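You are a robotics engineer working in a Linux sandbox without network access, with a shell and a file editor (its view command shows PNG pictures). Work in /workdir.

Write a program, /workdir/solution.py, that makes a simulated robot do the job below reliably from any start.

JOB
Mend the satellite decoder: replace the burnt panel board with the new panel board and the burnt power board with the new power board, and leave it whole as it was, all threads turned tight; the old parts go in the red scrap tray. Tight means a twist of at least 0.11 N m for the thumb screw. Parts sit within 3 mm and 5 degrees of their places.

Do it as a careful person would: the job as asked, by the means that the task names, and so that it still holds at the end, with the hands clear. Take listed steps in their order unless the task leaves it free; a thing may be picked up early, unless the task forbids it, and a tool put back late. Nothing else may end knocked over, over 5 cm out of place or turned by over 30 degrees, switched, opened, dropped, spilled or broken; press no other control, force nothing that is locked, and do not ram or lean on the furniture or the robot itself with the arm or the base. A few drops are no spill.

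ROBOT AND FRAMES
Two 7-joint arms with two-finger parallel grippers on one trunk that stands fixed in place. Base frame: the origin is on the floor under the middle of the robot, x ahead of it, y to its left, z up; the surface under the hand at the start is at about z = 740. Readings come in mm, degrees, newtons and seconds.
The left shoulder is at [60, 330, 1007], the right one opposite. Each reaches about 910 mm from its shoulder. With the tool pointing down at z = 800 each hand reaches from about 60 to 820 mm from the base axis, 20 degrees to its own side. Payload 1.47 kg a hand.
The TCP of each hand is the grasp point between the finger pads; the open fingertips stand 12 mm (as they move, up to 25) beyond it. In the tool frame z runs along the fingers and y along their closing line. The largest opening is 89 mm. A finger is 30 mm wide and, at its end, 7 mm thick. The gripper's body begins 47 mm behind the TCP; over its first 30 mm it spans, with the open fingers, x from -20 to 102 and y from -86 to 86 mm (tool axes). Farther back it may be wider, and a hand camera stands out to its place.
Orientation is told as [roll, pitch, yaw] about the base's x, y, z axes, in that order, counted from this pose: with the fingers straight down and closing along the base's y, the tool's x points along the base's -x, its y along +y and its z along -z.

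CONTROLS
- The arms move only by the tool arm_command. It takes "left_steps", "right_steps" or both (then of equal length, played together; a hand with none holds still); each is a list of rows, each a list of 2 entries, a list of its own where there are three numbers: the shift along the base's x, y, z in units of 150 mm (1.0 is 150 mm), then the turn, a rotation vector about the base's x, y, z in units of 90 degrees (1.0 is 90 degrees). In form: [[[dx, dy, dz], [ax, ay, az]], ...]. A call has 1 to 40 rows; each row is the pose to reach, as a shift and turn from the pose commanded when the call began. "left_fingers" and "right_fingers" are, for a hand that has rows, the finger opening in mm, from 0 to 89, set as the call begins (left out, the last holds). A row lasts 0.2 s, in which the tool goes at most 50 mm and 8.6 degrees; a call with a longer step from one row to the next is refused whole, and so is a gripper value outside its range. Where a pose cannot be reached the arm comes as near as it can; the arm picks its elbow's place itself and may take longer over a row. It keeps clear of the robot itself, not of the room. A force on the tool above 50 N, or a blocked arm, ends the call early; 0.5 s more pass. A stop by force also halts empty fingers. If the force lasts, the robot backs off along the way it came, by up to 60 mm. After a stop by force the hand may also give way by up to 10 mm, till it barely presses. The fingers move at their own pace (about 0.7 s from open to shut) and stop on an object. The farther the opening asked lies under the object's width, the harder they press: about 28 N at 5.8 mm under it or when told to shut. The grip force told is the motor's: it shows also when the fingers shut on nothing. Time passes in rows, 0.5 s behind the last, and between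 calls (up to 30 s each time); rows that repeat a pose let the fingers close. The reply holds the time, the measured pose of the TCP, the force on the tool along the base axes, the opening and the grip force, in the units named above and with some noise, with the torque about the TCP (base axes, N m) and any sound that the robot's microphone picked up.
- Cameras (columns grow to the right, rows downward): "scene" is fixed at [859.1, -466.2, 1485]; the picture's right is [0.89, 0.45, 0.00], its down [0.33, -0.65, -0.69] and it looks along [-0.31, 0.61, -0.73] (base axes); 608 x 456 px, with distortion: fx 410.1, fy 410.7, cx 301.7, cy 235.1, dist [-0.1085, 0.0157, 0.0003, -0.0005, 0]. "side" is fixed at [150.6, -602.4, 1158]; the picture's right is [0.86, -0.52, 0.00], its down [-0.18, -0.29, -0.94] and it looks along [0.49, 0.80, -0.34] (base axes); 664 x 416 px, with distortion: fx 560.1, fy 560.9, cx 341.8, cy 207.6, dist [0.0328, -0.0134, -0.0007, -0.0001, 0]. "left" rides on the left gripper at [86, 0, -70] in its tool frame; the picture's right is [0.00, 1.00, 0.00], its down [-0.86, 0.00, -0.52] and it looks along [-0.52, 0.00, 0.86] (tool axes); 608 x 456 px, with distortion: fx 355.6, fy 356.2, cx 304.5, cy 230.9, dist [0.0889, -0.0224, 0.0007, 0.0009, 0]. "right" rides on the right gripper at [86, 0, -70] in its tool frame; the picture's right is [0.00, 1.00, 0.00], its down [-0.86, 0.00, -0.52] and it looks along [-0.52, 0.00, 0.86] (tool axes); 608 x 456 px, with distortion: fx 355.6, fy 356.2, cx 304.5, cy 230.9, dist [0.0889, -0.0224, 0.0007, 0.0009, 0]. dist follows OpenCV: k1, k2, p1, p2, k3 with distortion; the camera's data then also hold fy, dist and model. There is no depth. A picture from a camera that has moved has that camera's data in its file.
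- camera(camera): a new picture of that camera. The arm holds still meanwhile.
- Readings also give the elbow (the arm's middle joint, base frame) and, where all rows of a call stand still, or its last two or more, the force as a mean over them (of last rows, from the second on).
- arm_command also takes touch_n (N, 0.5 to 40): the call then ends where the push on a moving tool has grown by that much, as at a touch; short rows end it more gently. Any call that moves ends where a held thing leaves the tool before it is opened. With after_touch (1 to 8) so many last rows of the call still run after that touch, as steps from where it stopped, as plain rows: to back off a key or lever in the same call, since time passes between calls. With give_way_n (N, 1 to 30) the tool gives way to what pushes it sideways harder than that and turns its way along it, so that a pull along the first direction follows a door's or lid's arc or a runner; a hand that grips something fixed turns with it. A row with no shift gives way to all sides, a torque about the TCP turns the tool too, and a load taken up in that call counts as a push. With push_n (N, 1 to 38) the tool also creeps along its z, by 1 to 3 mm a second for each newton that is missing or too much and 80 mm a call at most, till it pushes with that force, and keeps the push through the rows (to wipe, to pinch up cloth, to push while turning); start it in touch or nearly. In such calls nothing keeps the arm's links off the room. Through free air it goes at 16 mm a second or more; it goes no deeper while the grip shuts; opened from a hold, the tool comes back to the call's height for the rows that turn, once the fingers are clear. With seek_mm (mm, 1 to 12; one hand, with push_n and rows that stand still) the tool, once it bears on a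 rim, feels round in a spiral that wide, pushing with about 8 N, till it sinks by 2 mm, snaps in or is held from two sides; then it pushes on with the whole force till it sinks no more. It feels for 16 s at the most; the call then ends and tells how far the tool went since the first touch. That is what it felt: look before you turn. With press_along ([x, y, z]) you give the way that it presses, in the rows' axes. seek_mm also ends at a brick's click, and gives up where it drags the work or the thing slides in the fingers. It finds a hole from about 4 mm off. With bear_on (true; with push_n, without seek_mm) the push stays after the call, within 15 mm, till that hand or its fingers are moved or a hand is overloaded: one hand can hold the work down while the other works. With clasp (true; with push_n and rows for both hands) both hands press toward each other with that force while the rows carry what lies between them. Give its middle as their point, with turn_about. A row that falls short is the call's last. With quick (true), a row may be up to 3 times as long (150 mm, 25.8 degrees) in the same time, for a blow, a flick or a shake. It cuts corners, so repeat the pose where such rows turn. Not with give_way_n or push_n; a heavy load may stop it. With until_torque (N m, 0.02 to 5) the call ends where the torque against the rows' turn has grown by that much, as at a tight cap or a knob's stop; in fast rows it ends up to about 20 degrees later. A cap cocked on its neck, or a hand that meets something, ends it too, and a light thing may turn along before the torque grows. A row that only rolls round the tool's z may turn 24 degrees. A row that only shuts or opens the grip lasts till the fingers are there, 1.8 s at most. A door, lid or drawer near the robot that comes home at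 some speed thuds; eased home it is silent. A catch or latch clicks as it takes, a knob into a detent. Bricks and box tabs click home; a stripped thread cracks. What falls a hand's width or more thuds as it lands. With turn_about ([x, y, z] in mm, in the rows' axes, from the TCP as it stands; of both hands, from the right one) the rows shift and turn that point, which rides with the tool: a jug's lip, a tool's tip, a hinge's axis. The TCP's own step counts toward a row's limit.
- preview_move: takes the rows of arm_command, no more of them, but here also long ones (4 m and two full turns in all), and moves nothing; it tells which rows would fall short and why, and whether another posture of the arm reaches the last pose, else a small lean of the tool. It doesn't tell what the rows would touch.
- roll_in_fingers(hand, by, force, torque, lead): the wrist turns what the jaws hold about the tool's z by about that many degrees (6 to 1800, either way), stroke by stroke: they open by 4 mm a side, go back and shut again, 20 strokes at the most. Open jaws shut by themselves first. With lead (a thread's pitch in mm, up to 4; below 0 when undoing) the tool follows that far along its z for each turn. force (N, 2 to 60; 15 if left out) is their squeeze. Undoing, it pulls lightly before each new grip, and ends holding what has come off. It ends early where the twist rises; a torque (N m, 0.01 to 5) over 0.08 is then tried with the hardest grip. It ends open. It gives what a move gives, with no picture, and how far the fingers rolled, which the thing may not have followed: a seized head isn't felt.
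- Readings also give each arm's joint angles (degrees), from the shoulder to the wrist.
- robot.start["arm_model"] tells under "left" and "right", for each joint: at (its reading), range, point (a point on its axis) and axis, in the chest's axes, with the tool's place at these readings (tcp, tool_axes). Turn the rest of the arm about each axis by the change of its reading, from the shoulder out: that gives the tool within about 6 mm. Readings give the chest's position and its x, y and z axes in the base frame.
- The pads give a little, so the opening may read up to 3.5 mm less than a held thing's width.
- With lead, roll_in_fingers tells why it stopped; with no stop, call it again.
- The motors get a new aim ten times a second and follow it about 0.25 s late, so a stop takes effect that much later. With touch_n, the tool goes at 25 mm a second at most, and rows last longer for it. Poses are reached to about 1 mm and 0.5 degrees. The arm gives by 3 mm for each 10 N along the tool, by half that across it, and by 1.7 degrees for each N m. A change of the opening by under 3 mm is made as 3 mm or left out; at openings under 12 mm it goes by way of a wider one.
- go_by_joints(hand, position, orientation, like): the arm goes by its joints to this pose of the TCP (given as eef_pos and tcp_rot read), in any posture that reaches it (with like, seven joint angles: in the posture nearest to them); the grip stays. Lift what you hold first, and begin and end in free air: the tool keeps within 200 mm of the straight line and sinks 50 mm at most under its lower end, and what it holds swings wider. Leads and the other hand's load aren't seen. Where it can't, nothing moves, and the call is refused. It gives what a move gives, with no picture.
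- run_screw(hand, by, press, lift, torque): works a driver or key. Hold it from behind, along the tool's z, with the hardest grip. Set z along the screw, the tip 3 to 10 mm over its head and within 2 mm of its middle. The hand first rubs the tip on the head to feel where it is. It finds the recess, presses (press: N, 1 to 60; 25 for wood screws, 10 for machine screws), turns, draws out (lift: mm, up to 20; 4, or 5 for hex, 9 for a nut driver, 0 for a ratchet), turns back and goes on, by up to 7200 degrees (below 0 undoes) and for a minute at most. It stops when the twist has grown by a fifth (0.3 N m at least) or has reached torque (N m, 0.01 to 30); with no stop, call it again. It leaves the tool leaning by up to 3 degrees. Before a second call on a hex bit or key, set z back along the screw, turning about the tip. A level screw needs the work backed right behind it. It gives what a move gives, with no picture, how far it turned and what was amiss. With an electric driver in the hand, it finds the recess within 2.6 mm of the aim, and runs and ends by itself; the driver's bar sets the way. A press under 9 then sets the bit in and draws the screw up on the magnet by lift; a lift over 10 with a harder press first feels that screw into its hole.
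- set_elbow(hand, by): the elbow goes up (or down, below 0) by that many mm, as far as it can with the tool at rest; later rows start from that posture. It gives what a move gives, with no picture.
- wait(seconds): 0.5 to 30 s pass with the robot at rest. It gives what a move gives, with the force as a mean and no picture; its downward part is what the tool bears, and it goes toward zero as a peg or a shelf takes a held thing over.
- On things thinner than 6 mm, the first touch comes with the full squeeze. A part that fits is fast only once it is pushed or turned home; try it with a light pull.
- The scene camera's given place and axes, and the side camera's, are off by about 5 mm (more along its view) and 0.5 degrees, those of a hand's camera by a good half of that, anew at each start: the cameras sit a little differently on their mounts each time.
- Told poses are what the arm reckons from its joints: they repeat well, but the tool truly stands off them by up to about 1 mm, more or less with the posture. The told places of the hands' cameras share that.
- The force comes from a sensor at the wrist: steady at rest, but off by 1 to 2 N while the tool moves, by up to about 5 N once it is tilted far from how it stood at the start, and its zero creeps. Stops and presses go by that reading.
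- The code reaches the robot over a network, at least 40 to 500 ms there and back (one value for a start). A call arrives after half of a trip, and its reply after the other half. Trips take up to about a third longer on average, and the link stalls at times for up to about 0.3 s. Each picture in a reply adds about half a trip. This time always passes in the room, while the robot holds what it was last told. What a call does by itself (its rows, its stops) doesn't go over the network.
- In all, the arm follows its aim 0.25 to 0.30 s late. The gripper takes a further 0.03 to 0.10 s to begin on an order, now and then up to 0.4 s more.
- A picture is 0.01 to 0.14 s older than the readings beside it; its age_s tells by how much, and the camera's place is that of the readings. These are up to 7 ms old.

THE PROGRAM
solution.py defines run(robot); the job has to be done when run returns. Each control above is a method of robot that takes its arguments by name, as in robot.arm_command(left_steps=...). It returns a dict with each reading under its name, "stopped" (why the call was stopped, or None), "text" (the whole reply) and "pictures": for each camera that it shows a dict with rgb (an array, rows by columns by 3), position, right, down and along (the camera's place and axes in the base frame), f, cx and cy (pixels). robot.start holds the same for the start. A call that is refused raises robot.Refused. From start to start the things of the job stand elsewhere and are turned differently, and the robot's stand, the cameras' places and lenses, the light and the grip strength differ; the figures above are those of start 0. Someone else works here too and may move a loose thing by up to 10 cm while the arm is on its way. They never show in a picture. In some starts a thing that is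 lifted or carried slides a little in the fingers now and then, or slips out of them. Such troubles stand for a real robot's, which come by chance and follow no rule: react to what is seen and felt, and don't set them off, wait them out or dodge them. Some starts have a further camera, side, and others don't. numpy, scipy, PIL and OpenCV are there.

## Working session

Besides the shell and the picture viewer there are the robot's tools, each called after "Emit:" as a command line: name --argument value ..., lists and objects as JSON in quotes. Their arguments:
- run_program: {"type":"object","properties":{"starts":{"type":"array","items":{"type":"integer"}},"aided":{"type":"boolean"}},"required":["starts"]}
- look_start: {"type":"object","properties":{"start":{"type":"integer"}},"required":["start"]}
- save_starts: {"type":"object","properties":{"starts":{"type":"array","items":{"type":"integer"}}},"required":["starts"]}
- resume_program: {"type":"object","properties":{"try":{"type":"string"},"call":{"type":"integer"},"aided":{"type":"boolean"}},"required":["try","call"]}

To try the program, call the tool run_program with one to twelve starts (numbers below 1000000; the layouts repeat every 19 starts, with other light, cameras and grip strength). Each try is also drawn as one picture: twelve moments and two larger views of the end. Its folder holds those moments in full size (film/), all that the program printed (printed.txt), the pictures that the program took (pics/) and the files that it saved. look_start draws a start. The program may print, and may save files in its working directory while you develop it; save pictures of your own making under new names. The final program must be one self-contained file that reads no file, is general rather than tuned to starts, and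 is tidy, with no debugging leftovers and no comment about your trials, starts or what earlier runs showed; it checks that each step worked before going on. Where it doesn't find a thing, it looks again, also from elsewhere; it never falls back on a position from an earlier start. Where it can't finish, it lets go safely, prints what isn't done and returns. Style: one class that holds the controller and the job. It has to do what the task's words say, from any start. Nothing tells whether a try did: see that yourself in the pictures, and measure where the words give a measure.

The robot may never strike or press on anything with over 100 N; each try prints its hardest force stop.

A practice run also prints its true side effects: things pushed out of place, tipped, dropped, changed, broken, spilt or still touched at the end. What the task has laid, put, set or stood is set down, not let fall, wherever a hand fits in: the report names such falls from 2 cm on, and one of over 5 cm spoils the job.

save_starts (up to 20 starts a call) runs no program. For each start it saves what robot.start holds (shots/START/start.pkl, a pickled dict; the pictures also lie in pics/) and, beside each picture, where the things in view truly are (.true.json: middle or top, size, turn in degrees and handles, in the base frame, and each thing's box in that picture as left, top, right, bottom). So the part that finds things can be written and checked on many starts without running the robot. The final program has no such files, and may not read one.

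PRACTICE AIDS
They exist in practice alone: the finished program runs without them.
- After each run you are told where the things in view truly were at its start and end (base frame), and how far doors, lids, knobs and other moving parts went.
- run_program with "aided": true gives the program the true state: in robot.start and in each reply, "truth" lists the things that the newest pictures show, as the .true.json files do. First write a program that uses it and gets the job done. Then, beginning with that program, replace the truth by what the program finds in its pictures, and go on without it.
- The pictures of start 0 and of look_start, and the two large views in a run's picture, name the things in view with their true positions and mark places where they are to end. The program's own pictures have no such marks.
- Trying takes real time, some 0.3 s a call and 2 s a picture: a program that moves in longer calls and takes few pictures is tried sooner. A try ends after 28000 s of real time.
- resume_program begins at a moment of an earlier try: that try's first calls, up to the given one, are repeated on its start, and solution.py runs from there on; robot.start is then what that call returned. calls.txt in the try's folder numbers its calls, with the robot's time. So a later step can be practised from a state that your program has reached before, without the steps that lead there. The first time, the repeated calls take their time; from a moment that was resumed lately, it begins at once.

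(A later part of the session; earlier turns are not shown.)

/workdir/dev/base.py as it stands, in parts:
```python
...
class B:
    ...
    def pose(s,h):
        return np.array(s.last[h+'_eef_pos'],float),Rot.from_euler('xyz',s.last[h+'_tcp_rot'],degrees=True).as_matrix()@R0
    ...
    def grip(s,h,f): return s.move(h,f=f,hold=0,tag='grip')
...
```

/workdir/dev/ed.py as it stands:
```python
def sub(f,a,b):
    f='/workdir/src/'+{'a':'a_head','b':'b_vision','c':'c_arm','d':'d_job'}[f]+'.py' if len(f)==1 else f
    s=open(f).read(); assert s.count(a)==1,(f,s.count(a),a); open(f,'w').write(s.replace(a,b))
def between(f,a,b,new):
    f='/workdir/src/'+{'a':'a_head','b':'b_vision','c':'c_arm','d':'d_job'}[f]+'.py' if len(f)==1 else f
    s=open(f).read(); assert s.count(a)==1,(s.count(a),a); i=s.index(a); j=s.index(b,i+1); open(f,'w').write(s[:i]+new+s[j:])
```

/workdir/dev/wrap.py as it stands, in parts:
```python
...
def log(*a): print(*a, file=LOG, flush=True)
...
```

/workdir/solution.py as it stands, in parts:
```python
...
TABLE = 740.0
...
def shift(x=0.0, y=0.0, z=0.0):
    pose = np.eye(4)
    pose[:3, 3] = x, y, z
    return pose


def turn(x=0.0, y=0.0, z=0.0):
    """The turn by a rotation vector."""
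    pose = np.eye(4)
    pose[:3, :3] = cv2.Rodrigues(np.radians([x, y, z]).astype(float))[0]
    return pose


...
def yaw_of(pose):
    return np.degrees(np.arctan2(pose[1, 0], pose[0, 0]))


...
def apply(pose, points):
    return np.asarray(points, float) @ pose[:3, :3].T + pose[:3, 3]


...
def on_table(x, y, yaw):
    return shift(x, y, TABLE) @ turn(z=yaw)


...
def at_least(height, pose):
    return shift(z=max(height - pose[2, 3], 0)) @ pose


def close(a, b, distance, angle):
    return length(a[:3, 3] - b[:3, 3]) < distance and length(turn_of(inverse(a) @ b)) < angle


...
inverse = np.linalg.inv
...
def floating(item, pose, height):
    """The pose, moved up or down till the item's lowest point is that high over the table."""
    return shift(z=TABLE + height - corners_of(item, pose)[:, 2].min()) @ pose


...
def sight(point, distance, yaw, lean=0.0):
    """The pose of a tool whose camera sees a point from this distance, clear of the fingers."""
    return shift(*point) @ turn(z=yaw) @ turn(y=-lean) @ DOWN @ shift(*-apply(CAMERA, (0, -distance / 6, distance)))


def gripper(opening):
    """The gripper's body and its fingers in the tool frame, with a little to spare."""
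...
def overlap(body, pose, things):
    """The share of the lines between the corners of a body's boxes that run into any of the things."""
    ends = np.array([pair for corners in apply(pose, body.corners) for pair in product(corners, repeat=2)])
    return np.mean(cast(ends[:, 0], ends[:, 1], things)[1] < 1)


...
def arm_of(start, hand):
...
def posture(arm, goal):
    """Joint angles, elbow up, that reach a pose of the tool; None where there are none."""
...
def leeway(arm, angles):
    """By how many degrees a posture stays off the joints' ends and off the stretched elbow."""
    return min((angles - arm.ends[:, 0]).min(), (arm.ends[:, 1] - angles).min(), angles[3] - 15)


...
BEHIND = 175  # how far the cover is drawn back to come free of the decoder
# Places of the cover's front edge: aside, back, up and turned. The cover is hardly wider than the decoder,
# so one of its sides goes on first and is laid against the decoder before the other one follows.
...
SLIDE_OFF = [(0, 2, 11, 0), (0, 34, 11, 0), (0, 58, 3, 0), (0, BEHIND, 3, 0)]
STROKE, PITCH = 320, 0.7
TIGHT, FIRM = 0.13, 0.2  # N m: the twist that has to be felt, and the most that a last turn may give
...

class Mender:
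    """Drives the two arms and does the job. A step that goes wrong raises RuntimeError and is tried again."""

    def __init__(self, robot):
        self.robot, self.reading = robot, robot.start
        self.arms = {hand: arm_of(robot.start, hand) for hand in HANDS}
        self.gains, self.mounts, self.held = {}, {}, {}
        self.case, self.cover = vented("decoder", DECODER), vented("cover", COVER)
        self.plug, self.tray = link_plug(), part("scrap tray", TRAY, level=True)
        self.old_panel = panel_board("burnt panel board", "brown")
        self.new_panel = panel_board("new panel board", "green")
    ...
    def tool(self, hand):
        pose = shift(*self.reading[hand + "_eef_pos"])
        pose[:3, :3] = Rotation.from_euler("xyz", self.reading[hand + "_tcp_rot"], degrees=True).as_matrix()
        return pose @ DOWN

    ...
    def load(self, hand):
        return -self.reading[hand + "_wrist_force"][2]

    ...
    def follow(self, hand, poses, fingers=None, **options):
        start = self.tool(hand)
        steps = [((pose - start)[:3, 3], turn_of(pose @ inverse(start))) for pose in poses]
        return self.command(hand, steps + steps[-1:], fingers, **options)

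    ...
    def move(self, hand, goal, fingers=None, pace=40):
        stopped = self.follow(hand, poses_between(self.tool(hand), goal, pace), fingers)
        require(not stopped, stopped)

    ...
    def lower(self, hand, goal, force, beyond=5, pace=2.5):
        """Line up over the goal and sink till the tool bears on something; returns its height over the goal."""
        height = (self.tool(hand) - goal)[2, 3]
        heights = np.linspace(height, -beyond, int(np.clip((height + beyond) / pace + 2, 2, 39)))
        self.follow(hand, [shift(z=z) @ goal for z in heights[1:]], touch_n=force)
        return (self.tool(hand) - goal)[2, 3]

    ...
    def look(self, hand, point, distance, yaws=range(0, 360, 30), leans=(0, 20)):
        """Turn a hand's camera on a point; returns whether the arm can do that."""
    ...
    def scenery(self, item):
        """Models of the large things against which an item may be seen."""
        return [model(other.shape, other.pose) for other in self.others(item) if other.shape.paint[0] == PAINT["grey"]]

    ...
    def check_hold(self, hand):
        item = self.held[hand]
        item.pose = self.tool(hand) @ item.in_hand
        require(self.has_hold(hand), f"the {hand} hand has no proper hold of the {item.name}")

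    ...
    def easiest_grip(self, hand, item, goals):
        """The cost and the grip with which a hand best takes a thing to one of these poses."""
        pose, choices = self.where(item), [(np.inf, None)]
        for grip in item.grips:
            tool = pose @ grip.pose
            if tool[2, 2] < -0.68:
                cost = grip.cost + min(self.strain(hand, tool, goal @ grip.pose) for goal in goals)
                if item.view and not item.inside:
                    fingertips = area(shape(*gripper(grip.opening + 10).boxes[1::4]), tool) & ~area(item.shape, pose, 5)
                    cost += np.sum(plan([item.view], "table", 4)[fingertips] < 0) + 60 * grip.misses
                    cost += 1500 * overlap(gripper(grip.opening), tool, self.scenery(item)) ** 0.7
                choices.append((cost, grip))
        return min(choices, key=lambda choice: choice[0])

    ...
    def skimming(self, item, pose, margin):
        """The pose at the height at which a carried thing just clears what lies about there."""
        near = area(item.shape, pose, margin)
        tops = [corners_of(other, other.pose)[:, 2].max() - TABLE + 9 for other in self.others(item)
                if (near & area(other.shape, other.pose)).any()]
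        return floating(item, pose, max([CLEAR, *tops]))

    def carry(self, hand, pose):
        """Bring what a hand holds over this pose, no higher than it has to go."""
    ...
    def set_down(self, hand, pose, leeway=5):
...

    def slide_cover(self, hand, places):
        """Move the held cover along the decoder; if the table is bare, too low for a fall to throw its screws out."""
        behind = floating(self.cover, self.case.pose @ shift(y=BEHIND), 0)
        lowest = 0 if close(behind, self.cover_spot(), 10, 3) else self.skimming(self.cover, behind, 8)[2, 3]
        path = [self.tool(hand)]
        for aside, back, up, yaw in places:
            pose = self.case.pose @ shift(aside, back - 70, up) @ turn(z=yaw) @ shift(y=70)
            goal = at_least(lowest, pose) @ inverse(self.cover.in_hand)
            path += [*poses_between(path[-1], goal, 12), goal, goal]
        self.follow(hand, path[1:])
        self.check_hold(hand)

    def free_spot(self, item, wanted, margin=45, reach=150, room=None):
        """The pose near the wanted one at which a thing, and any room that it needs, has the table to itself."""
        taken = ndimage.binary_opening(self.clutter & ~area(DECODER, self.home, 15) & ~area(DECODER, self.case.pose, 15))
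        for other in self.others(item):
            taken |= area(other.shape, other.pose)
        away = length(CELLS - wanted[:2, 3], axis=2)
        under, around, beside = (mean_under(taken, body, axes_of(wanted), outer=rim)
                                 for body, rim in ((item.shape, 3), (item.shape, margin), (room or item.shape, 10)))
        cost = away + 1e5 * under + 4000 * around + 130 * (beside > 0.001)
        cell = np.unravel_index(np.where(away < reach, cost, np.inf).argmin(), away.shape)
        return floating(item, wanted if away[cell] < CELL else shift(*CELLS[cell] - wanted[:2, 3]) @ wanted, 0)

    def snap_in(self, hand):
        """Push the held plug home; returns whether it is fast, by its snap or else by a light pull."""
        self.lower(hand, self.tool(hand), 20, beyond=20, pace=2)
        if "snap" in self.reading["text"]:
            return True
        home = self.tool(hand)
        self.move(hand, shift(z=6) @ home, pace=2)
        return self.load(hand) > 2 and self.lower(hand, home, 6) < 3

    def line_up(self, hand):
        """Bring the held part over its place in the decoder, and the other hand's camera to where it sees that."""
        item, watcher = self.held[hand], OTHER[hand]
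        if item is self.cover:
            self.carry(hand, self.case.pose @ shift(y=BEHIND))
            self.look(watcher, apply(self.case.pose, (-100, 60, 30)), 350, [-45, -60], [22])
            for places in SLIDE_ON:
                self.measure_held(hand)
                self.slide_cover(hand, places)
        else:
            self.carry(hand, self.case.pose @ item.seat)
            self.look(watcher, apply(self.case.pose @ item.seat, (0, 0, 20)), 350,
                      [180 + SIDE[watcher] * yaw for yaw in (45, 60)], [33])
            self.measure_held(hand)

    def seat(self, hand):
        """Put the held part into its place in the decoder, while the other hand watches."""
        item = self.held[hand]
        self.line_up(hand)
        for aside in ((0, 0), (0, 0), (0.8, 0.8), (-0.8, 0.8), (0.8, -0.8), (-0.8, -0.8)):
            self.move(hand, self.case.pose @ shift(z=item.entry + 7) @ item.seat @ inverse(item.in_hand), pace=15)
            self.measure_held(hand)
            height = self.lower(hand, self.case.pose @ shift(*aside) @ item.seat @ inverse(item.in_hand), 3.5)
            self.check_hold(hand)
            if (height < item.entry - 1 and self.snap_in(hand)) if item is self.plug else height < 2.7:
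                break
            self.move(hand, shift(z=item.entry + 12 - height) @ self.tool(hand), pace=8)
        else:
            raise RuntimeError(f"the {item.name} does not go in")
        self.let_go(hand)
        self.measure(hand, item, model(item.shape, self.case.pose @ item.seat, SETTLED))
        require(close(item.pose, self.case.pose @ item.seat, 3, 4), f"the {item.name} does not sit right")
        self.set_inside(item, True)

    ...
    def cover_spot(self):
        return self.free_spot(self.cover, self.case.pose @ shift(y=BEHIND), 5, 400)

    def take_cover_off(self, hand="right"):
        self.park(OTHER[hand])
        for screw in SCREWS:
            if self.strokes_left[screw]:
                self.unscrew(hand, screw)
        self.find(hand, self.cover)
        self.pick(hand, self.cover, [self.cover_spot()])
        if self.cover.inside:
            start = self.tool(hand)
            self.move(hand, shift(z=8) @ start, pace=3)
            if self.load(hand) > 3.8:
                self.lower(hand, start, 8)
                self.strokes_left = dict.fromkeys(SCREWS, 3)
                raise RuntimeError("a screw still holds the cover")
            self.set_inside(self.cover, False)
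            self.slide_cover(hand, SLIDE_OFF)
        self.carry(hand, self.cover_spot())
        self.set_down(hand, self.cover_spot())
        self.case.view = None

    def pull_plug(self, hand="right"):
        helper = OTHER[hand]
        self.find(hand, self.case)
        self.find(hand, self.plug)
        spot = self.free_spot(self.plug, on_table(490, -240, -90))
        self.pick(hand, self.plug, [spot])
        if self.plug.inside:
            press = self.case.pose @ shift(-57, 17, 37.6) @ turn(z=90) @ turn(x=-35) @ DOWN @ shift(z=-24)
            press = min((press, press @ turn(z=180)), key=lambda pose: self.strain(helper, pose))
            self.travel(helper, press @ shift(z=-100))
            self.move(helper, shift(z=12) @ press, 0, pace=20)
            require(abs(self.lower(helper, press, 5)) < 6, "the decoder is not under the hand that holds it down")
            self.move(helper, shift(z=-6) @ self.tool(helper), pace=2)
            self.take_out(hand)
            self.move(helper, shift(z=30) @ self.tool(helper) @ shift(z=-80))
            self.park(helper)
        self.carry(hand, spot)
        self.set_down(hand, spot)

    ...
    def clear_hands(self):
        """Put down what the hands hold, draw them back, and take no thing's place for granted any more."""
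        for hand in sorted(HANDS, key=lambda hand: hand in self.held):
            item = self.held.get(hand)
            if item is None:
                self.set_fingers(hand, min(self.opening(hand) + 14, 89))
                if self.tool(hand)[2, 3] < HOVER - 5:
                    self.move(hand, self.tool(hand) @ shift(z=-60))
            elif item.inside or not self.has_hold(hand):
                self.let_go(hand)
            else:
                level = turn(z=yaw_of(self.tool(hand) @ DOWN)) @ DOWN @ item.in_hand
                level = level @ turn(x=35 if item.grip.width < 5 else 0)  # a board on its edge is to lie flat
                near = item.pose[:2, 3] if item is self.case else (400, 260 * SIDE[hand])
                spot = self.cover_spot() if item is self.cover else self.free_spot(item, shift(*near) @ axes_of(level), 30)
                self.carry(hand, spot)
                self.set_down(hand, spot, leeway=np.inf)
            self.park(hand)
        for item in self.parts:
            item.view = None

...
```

```bash
cd /workdir && W=170 dev/lg 031_start9 172 193; echo ...; W=170 dev/lg 031_start9 232 246
```

```text
172 t415 look>set_fingers r 478.0 -240.9 901.5 | 0 0 90 F -0.3 0.4 0.2 Tz 0.01 w 88.3 0 q -2 102 
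 recognise link plug 1 0s 0.98 0.00 [ 488.6 -240.7 740.5] yaw -89.7 tilt [21. -0.]
174 t418 travel>swing r 429.1 -241.1 890.2 | 0 21 -180 F -0.2 -0.2 0.3 Tz 0.02 w 88.3 0 q 1 25 
 fit confirm 0.97 [ 488.8 -240.7 740.4] yaw -90.0 tilt [21. -0.3] moved [ 0.1 0.1 -0.2] [-0. -0.3 -0.1]
 fit confirm 1.00 [ 489.2 -240.7 740.5] yaw -89.8 tilt [20.9 -0.3] moved [-0.1 0.4 -0.1] [-0. 0.1 0.1]
176 t421 pick>move r 458.8 -239.9 815.6 | 0 21 -180 F -0.1 0.2 0.4 Tz 0.0 w 35.6 0 q 8 41 
177 t424 pick>feel r 474.4 -241.2 773.0 | 0 21 -180 F 0.0 0.4 0.4 Tz -0.01 w 35.6 0 q -2 71 
178 t425 take_hold>set_fingers r 474.3 -241.2 773.0 | 0 21 -180 F 0.0 0.3 0.2 Tz -0.01 w 23.9 28 q -2 71 
 T link plug [(475, -241, 745, -90, 20)]
179 t427 carry>move r 474.1 -240.7 799.2 | 0 21 -180 F 0.0 -0.2 0.2 Tz 0.02 w 23.9 28 q 7 52 
 T link plug [(475, -241, 771, -90, 21)]
180 t432 line_up>carry r 422.4 -61.0 832.7 | 0 0 -180 F -0.4 -0.1 -0.1 Tz 0.02 w 23.9 28 q 27 41 
 T link plug [(414, -62, 807, -90, 1)]
181 t437 travel>swing l 551.0 65.4 976.5 | 0 -33 -135 F -0.3 0.2 0.2 Tz 0.03 w 88.7 0 q 0 56 
 T new panel board [(398, -21, 765, -90, 1)]
 fit measure 1.00 [425.8 -61.4 796.3] yaw -90.0 tilt [-1. -0.1] moved [ 0. 0.8 -0.6] [-1. -0. -0.]
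 fit measure 0.91 [447. -20.8 740.1] yaw -90.2 tilt [-0.1 0.2] moved [-0.5 1. -0.6] [-0. 0.1 0. ]
 rel [ 40.4 -21.2 56.3] yaw 0.1 tilt [-0.9 -0.3]
184 t439 seat>move r 421.6 -60.7 814.1 | 0 1 180 F -0.1 -0.2 0.2 Tz 0.01 w 23.9 28 q 26 44 
 T link plug [(413, -61, 788, -90, 0)]
 T link plug [(414, -61, 788, -90, 0)]
 fit measure 1.00 [425. -60.6 778.1] yaw -90.6 tilt [-0.2 0.1] moved [ 0. -0.2 0.2] [ 0. -0. -0.]
 fit measure 0.90 [447.1 -20.8 739.9] yaw -90.2 tilt [-0.1 0.2] moved [-0.1 0.1 -0.3] [-0. 0. -0.1]
 rel [ 39.8 -22. 38.3] yaw -0.3 tilt [-0.1 -0.1]
187 t442 seat>lower r 423.4 -60.7 806.6 | -1 1 180 F -0.4 -0.1 0.6 Tz 0.01 w 23.9 28 q 26 43 TOUCH
 T link plug [(415, -61, 780, -90, 0)]
188 t443 seat>move r 423.3 -60.9 819.1 | -1 1 180 F -0.2 0.1 0.3 Tz 0.01 w 23.9 28 q 26 42 
 T link plug [(415, -61, 793, -90, 0)]
189 t445 seat>move r 422.3 -61.1 813.6 | 0 1 -180 F -0.2 -0.1 0.3 Tz 0.01 w 23.9 28 q 26 43 
 T link plug [(414, -62, 787, -90, 0)]
 T link plug [(414, -62, 788, -90, 0)]
 fit measure 1.00 [426.7 -61. 778.1] yaw -90.1 tilt [-0.7 0.1] moved [-0. 1. 0.5] [-0.5 -0. -0. ]
 fit measure 0.91 [447.5 -20.7 739.8] yaw -90.3 tilt [-0.1 0.2] moved [-0.1 0.4 -0.1] [ 0. 0. -0.]
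 rel [ 40.2 -20.7 38.4] yaw 0.2 tilt [-0.6 -0.1]
192 t447 seat>lower r 422.7 -60.2 806.7 | 0 1 180 F 0.4 0.0 0.4 Tz 0.01 w 23.9 28 q 25 44 TOUCH
 T link plug [(415, -61, 780, -90, 1)]
193 t449 seat>move r 421.9 -60.4 818.4 | 0 1 180 F 0.4 0.2 0.0 Tz 0.01 w 23.9 28 q 26 43 
 T link plug [(414, -61, 792, -90, 1)]
...
232 t515 carry>move r 382.9 -261.6 799.7 | 0 21 179 F -0.1 0.4 -0.4 Tz -0.01 w 23.9 28 q 0 58 
 T link plug [(384, -261, 775, -90, 21)]
233 t520 line_up>carry r 421.7 -58.9 831.9 | 0 0 180 F -0.6 0.3 0.1 Tz 0.01 w 23.9 28 q 1 37 
 T link plug [(415, -59, 809, -90, 1)]
234 t525 travel>swing l 550.1 66.1 976.0 | 0 -33 -135 F -0.2 0.5 0.2 Tz 0.05 w 88.7 0 q 0 56 
 T link plug [(415, -60, 809, -90, 1)]
 fit measure 1.00 [423.5 -59.2 796.1] yaw -90.3 tilt [-1.3 0.4] moved [0. 0.2 0.3] [-1.2 0.1 0.1]
 fit measure 0.92 [446.4 -20.8 739.8] yaw -90.3 tilt [-0. 0.1] moved [ 0.6 1.5 -0.2] [-0. 0.1 0.1]
 rel [ 38.5 -22.6 56.3] yaw -0.0 tilt [-1.2 0.3]
237 t528 seat>move r 422.8 -60.8 813.9 | 0 2 180 F 0.0 0.0 0.6 Tz 0.0 w 23.9 28 q 1 39 
 T link plug [(416, -61, 790, -90, 1)]
 fit measure 1.00 [427.1 -61. 779.4] yaw -90.4 tilt [-1.1 -0.1] moved [-0. 1.4 1.3] [-1.5 0.1 0. ]
 fit measure 0.91 [446.6 -20.7 739.7] yaw -90.4 tilt [-0. 0.1] moved [-0.1 0.3 -0.2] [-0. 0. -0.1]
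 rel [ 40.3 -19.3 39.8] yaw -0.0 tilt [-1.1 -0.2]
240 t531 seat>lower r 420.2 -59.5 802.1 | 0 2 180 F 0.0 0.2 1.1 Tz 0.01 w 23.9 28 q 1 39 TOUCH
 T link plug [(414, -60, 779, -90, 2)]
241 t533 snap_in>lower r 419.5 -60.7 798.2 | 0 2 180 F -0.8 -0.7 -3.5 Tz 0.01 w 23.9 28 q 1 39 TOUCH heard: snap
 T decoder base [(448, -22, 765, -90, 1)]
 T new panel board [(397, -22, 766, -90, 3)]
 T link plug [(413, -61, 775, -90, 1)]
 T burnt power board [(464, 34, 767, -90, 1)]
242 t534 let_go>set_fingers r 420.3 -59.9 800.1 | 0 2 180 F 0.0 0.1 0.1 Tz 0.0 w 36.0 0 q 1 40 
 T decoder base [(449, -21, 763, -90, 0)]
 T new panel board [(398, -21, 765, -90, 2)]
 T link plug [(414, -61, 773, -90, 1)]
 T burnt power board [(465, 34, 766, -90, 0)]
243 t536 rise>move r 420.4 -60.1 890.6 | 0 2 180 F -0.4 0.3 0.2 Tz 0.0 w 36.0 0 q 2 39 
 fit measure 1.00 [424.9 -60.7 762.6] yaw -90.4 tilt [-0.1 0.1] moved [ 0.3 -0.5 0.4] [-0.1 0. -0.1]
 fit measure 0.94 [446.1 -21.3 739.6] yaw -90.1 tilt [-0. 0.1] moved [ 0.7 -0.6 -0.1] [-0. -0. 0.3]
 rel [ 39.3 -21.2 23. ] yaw -0.4 tilt [-0.1 0. ]
===== put the burnt power board in the tray 245
246 t542 travel>swing l 472.0 392.3 1106.9 | 0 18 45 F -0.2 0.3 0.0 Tz 0.02 w 88.7 0 q -1 -149 
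```

```bash
cd /workdir && cat > dev/plug.py <<'E'
import sys,re,glob
for f in sorted(sum([glob.glob(f'/workdir/runs/{r}*/log.txt') for r in sys.argv[1:]],[])):
    on=False; out=[]
    for l in open(f):
        if l.startswith('====='): on='plug back' in l
        if not on: continue
        if l.startswith('   rel'): rel=l.strip()
        if 'seat>lower' in l: out.append(re.sub(r'\s+',' ',rel[4:])+' -> '+l.split()[6])
        if 'snap_in>lower' in l: out[-1]+=' '+l.split()[6]+(' snap' if 'snap' in l.split('snap_in')[1] else ' -')
    print(f.split('/')[3],'\n      '.join(out))
E
python dev/plug.py 026 027 028 029 031
```

```text
026_start12 [ 39.3 -21.6 38.1] yaw 0.1 tilt [0. 0.1] -> 805.2 798.9 snap
026_start14 [ 40.1 -20.6 37.6] yaw -0.2 tilt [0.5 0.4] -> 805.0 798.7 snap
026_start19 [ 39.6 -21.1 38.4] yaw 0.0 tilt [0.2 0.2] -> 804.8 798.5 snap
026_start20 [ 39. -20.9 38.7] yaw 0.2 tilt [-0.9 -0.2] -> 805.3 798.7 snap
026_start21 [ 39.3 -21.5 38.5] yaw -0.0 tilt [-1.4 0.1] -> 805.5 799.5 snap
026_start22 [ 39.9 -20.7 38.7] yaw 0.0 tilt [0.4 0.2] -> 805.4
      [ 39.9 -20.1 37.8] yaw 0.0 tilt [ 0.3 -0.1] -> 805.9
      [ 39.9 -21. 38.1] yaw -0.1 tilt [ 0.4 -0. ] -> 804.7 798.5 snap
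026_start23 [ 39.7 -20.9 38.6] yaw -0.3 tilt [-0.2 0. ] -> 804.4 797.9 snap
026_start24 [ 39.2 -21. 38.7] yaw -0.1 tilt [-0.3 -0.1] -> 806.2
      [ 40.2 -20.8 37.7] yaw -0.1 tilt [-0. -0.1] -> 806.8
      [ 39.9 -21. 37.9] yaw -0.1 tilt [-0. -0.1] -> 805.0 798.5 snap
026_start25 [ 38.6 -21.9 38.3] yaw -0.3 tilt [-0.4 -0.1] -> 804.4 797.9 snap
026_start26 [ 39.2 -20.8 38.1] yaw 0.0 tilt [-0.6 0. ] -> 804.6 798.1 snap
026_start27 [ 39.7 -21.2 37.7] yaw -0.0 tilt [0.3 0.1] -> 805.6
      [ 40.3 -21.1 38.1] yaw 0.1 tilt [-0.3 0.1] -> 804.3 798.0 snap
026_start28 [ 39.5 -21.7 38.5] yaw -0.2 tilt [-0.3 0.2] -> 805.4 799.4 snap
027_start12 
027_start19 
027_start20 
027_start22 
027_start25 
027_start27 
027_start33 
027_start34 
028_start12 [ 39.5 -21.4 37.7] yaw 0.1 tilt [0.7 0.1] -> 804.9 798.5 snap
028_start19 [ 39.5 -21.3 38.3] yaw 0.1 tilt [0.2 0.2] -> 805.3
      [ 39.3 -21.7 37.8] yaw -0.7 tilt [0.5 0.1] -> 803.6 797.4 snap
028_start20 [ 39.6 -21.2 38.3] yaw 0.1 tilt [-1.3 -0.2] -> 804.5 797.3 snap
028_start22 
028_start25 [ 39.8 -20.6 38.6] yaw -0.2 tilt [-0.4 0. ] -> 805.3 798.4 snap
028_start27 [ 40.3 -20.8 38.5] yaw -0.1 tilt [-0.4 -0.4] -> 805.8 797.6 snap
028_start33 [ 39.8 -20.4 38.8] yaw 0.4 tilt [-0.4 -0.2] -> 804.7
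      [ 40.4 -21. 38. ] yaw -0.1 tilt [0.3 0. ] -> 804.5
      [ 40. -20.1 38.5] yaw 0.2 tilt [0.3 0.1] -> 803.5 797.0 snap
028_start34 [ 39.4 -20.7 39.4] yaw -0.1 tilt [-0.6 0.3] -> 803.6 797.2 snap
029_start1 
029_start3 
029_start33 [ 39.8 -20.9 39.3] yaw 0.1 tilt [-0.5 -0.3] -> 803.9 800.5 - 800.0 -
029_start34 
029_start4 [ 40.1 -20.3 38.6] yaw 0.3 tilt [0.2 0.1] -> 804.9
      [ 40. -21. 38.] yaw 0.2 tilt [0.7 0. ] -> 803.3 797.0 snap
029_start5 [ 38.9 -20.8 38.7] yaw 0.4 tilt [-0.7 0. ] -> 804.3 797.9 snap
029_start7 
029_start8 
031_start10 [ 39.7 -20.4 38.6] yaw 0.1 tilt [-0.9 -0.1] -> 804.2 799.9 snap
031_start11 [ 38.8 -21. 38.6] yaw -0.2 tilt [-0.9 -0.1] -> 805.7
      [ 40. -20.2 37.9] yaw -0.2 tilt [ 0.2 -0.2] -> 804.0 797.8 snap
031_start13 [ 39.3 -20.9 39.2] yaw 0.2 tilt [ 0.4 -0. ] -> 804.3 802.4 -
      [ 39.9 -20.6 38.8] yaw 0.2 tilt [ 0.4 -0. ] -> 802.9 799.2 snap
031_start33 [ 40.4 -20.9 39.4] yaw -0.0 tilt [-0.6 0. ] -> 803.6 803.5 -
      [ 40.1 -20.7 38.6] yaw -0.1 tilt [ 0.2 -0.4] -> 803.3 799.4 snap
031_start34 [ 40.1 -20.4 39.1] yaw 0.0 tilt [-0.6 0.1] -> 803.8 803.3 -
      [ 39.6 -21.2 38. ] yaw 0.1 tilt [ 0.5 -0. ] -> 803.8 802.6 -
      [ 40.1 -21. 38.6] yaw 0.1 tilt [0.2 0. ] -> 805.9
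      [ 40.5 -20.3 38.5] yaw -0.4 tilt [0.1 0.1] -> 803.8 803.7 -
      [ 39.5 -21.1 38.3] yaw 0.1 tilt [-0.3 0.1] -> 803.7 797.5 snap
031_start7 [ 39.5 -20.8 39. ] yaw -0.4 tilt [-0.5 0.1] -> 804.3 796.5 snap
031_start8 [ 39.8 -21. 38.6] yaw 0.2 tilt [-0.4 -0.2] -> 804.3 799.9 snap
031_start9 [ 39.8 -22. 38.3] yaw -0.3 tilt [-0.1 -0.1] -> 806.6
      [ 40.2 -20.7 38.4] yaw 0.2 tilt [-0.6 -0.1] -> 806.7
      [ 39.5 -20.9 38. ] yaw -0.0 tilt [0.7 0.1] -> 805.0
      [ 40.1 -21.3 38.3] yaw -0.0 tilt [ 0.5 -0.1] -> 807.0
      [ 39.1 -20.7 37.8] yaw 0.0 tilt [0.4 0.1] -> 805.4
      [ 39.7 -20.8 37.7] yaw 0.1 tilt [ 0.5 -0.1] -> 805.8
      [ 40.3 -19.3 39.8] yaw -0.0 tilt [-1.1 -0.2] -> 802.1 798.2 snap
```

```bash
cd /workdir && W=150 dev/lg 032_start33 0 999 "fit |rel " | tail -42
```

```text
===== probe 201
202 t434 action>probe r 427.4 -58.7 803.5 | 0 1 180 F -1.6 0.2 3.0 Tz -0.01 w 24.1 27 q 22 44 
 T decoder base [(452, -19, 763, -90, 0)]
 T new power board [(506, 463, 752, 149, 0)]
 T new panel board [(401, -19, 765, -90, 1)]
 T vented cover [(628, -19, 764, -91, 0)]
 T thumb screw [(685, 79, 779, -51, 0), (683, -117, 779, -51, 0)]
 T decoder leaflet [(818, 126, 873, -91, 0)]
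 T scrap tray [(650, -260, 754, -90, 0)]
torque [0.02, -0.12, -0.01]
203 t435 action>probe r 427.2 -58.5 802.7 | 0 1 180 F -2.6 -0.3 5.0 Tz -0.01 w 24.1 28 q 22 44 
torque [0, -0.1, -0.01]
204 t437 action>probe r 427.3 -58.4 802.5 | 0 1 180 F -3.2 -1.0 7.2 Tz -0.02 w 24.1 28 q 22 44 
torque [0.01, -0.06, -0.02]
205 t438 action>probe r 427.3 -58.4 802.5 | 0 1 180 F -4.4 -1.9 9.7 Tz -0.01 w 24.1 28 q 22 44 
torque [-0.01, -0.04, -0.01]
206 t439 action>probe r 427.3 -58.5 802.4 | 0 1 180 F -6.0 -3.2 14.1 Tz -0.01 w 24.1 28 q 22 44 
torque [-0.04, 0.01, -0.01]
207 t440 action>probe r 427.3 -58.5 802.3 | 0 1 180 F -7.0 -4.0 16.3 Tz -0.01 w 24.1 28 q 22 44 
torque [-0.03, 0.02, -0.01]
208 t442 action>probe r 427.4 -58.6 802.2 | 0 1 180 F -7.9 -4.6 18.7 Tz -0.01 w 24.1 28 q 22 44 
torque [-0.06, 0.05, -0.01]
209 t443 action>probe r 427.4 -58.8 802.2 | 0 1 180 F -8.6 -5.4 20.7 Tz -0.01 w 24.1 28 q 22 44 
 T new panel board [(402, -19, 765, -90, 1)]
torque [-0.07, 0.09, -0.01]
210 t444 action>probe r 427.8 -59.4 797.0 | 0 1 180 F -5.0 -3.7 12.2 Tz -0.02 w 24.1 27 q 21 44 heard: snap
torque [-0.07, -0.01, -0.02]
```

```bash
cd /workdir && cp -r src src_031 && cat > /tmp/e.py <<'E'
from ed import *
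between('d','# Places of the cover','STROKE, PITCH','''# Places of the cover's front edge: aside, back and turned. The cover is hardly wider than the decoder, so
# one of its sides goes on first and is laid against the decoder before the other one follows.
SLIDE_ON = ([(-4, 160, 5)],
            [(-4, 141, 5), (1.5, 141, 5), (2.2, 133, 2), (2.5, 122, 0)],
            [(0, 120, 0), (0, 3, 0)])
''')
sub('d','''

class Mender:''','''

def sliding(aside, back, yaw):
    """The cover's pose in the decoder's frame on its way on or off: just clear of the rear wall and the table."""
    up, tilt = np.interp(back, (34, 75, 122), (11, 7.5, 4.2)), np.interp(back, (34, 75), (0, 4))
    return shift(aside, back - 70, up) @ turn(z=yaw) @ turn(x=-tilt) @ shift(y=70)


class Mender:''')
between('d','    def slide_cover','    def free_spot','''    def slide_cover(self, hand, places):
        """Move the held cover along the decoder; if the table is bare, too low for a fall to throw its screws out."""
        behind = floating(self.cover, self.case.pose @ shift(y=BEHIND), 0)
        lowest = 0 if close(behind, self.cover_spot(), 10, 3) else self.skimming(self.cover, behind, 8)[2, 3]
        edge = inverse(self.case.pose) @ self.tool(hand) @ self.cover.in_hand @ shift(y=-70)
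        places, path = [(edge[0, 3], edge[1, 3] + 70, yaw_of(edge)), *places], []
        for start, goal in zip(places, places[1:]):
            path += [start, start, *np.linspace(start, goal, int(abs(goal[1] - start[1]) / 12) + 2)]
        self.follow(hand, [at_least(lowest, self.case.pose @ sliding(*place)) @ inverse(self.cover.in_hand)
                           for place in path])
        self.check_hold(hand)

    def carry_cover(self, hand, pose):
        """Slide the held cover off the decoder, as far as it is still on it, and bring it over a pose."""
        place = inverse(self.case.pose) @ self.cover.pose
        if close(place, sliding(0, np.clip(place[1, 3], 0, BEHIND), 0), 18, 8) and abs(place[2, 0]) < 0.05:
            self.slide_cover(hand, [(0, BEHIND, 0)])
        if not close(self.cover.pose, pose, 15, 6):
            self.carry(hand, pose)

''')
sub('d','''            self.carry(hand, self.case.pose @ shift(y=BEHIND))
            self.look(watcher, apply(self.case.pose, (-100, 60, 30)), 350, [-45, -60], [22])''','''            self.carry_cover(hand, self.case.pose @ shift(y=BEHIND))
            self.look(watcher, apply(self.case.pose, (-100, 60, 30)), 350, [-70, -80], [22])''')
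sub('d','''            self.slide_cover(hand, SLIDE_OFF)
        self.carry(hand, self.cover_spot())''','''        self.carry_cover(hand, self.cover_spot())''')
sub('d','''            else:
                level = turn(z=yaw_of''','''            elif item is self.cover:
                self.carry_cover(hand, self.cover_spot())
                self.set_down(hand, self.cover_spot(), leeway=np.inf)
            else:
                level = turn(z=yaw_of''')
sub('d','spot = self.cover_spot() if item is self.cover else self.free_spot','spot = self.free_spot')
between('d','        self.lower(hand, self.tool(hand), 20','    def line_up','''        self.lower(hand, self.tool(hand), 30, beyond=24, pace=2)
        snapped, home = "snap" in self.reading["text"], self.tool(hand)
        if not snapped:
            self.move(hand, shift(z=6) @ home, pace=2)
        return (snapped or self.load(hand) > 2) and self.lower(hand, home, self.load(hand) + 4) < 3

''')
sub('d','(height < item.entry - 1 and self.snap_in(hand))','(height < item.entry + 2 and self.snap_in(hand))')
sub('d','''                    cost += 1500 * overlap(gripper(grip.opening), tool, self.scenery(item)) ** 0.7
''','''                    cost += 1500 * overlap(gripper(grip.opening), tool, self.scenery(item)) ** 0.7
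                    cost += 25 * max(TABLE - 2.5 - apply(tool, gripper(grip.opening).corners)[..., 2].min(), 0)
''')
E
PYTHONPATH=$PYTHONPATH:/workdir/dev python /tmp/e.py && python build.py dev && cat > /tmp/t.py <<'E'
import sys,pickle,os
os.chdir('/tmp'); sys.path.insert(0,'/workdir')
from solution import *
st=pickle.load(open('/workdir/shots/0/start.pkl','rb'))
arm=arm_of(st,'left')
for x in (372,410,450,490):
  for y in (-120,-90,-20,20,60):
    c=on_table(x,y,-90); r=[]
    for yaw in (-60,-70,-80):
        a=posture(arm,sight(apply(c,(-100,60,30)),350,yaw,22)); r.append(None if a is None else round(leeway(arm,a)))
    print(x,y,r,sight(apply(c,(-100,60,30)),350,-70,22)[:3,3])
E
python /tmp/t.py
```

```text
372 -120 [30, 36, 42] [384.6 110.3 994.2]
372 -90 [30, 35, 41] [384.6 140.3 994.2]
372 -20 [27, 33, 39] [384.6 210.3 994.2]
372 20 [27, 33, 40] [384.6 250.3 994.2]
372 60 [28, 34, 41] [384.6 290.3 994.2]
410 -120 [35, 42, 49] [422.6 110.3 994.2]
410 -90 [35, 41, 47] [422.6 140.3 994.2]
410 -20 [33, 39, 46] [422.6 210.3 994.2]
410 20 [33, 39, 46] [422.6 250.3 994.2]
410 60 [33, 40, 47] [422.6 290.3 994.2]
450 -120 [39, 49, 56] [462.6 110.3 994.2]
450 -90 [42, 48, 55] [462.6 140.3 994.2]
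450 -20 [39, 46, 53] [462.6 210.3 994.2]
450 20 [39, 46, 54] [462.6 250.3 994.2]
450 60 [39, 47, 55] [462.6 290.3 994.2]
490 -120 [42, 56, 64] [502.6 110.3 994.2]
490 -90 [47, 55, 63] [502.6 140.3 994.2]
490 -20 [46, 53, 61] [502.6 210.3 994.2]
490 20 [46, 53, 61] [502.6 250.3 994.2]
490 60 [46, 54, 62] [502.6 290.3 994.2]
```

```bash
cd /workdir && cat > /tmp/e.py <<'E'
from ed import *
sub('d','self.lower(hand, home, self.load(hand) + 4) < 3','self.lower(hand, home, max(self.load(hand), 0) + 4) < 3')
E
PYTHONPATH=$PYTHONPATH:/workdir/dev python /tmp/e.py && python build.py dev troubles=8
```

```text
(no output)
```

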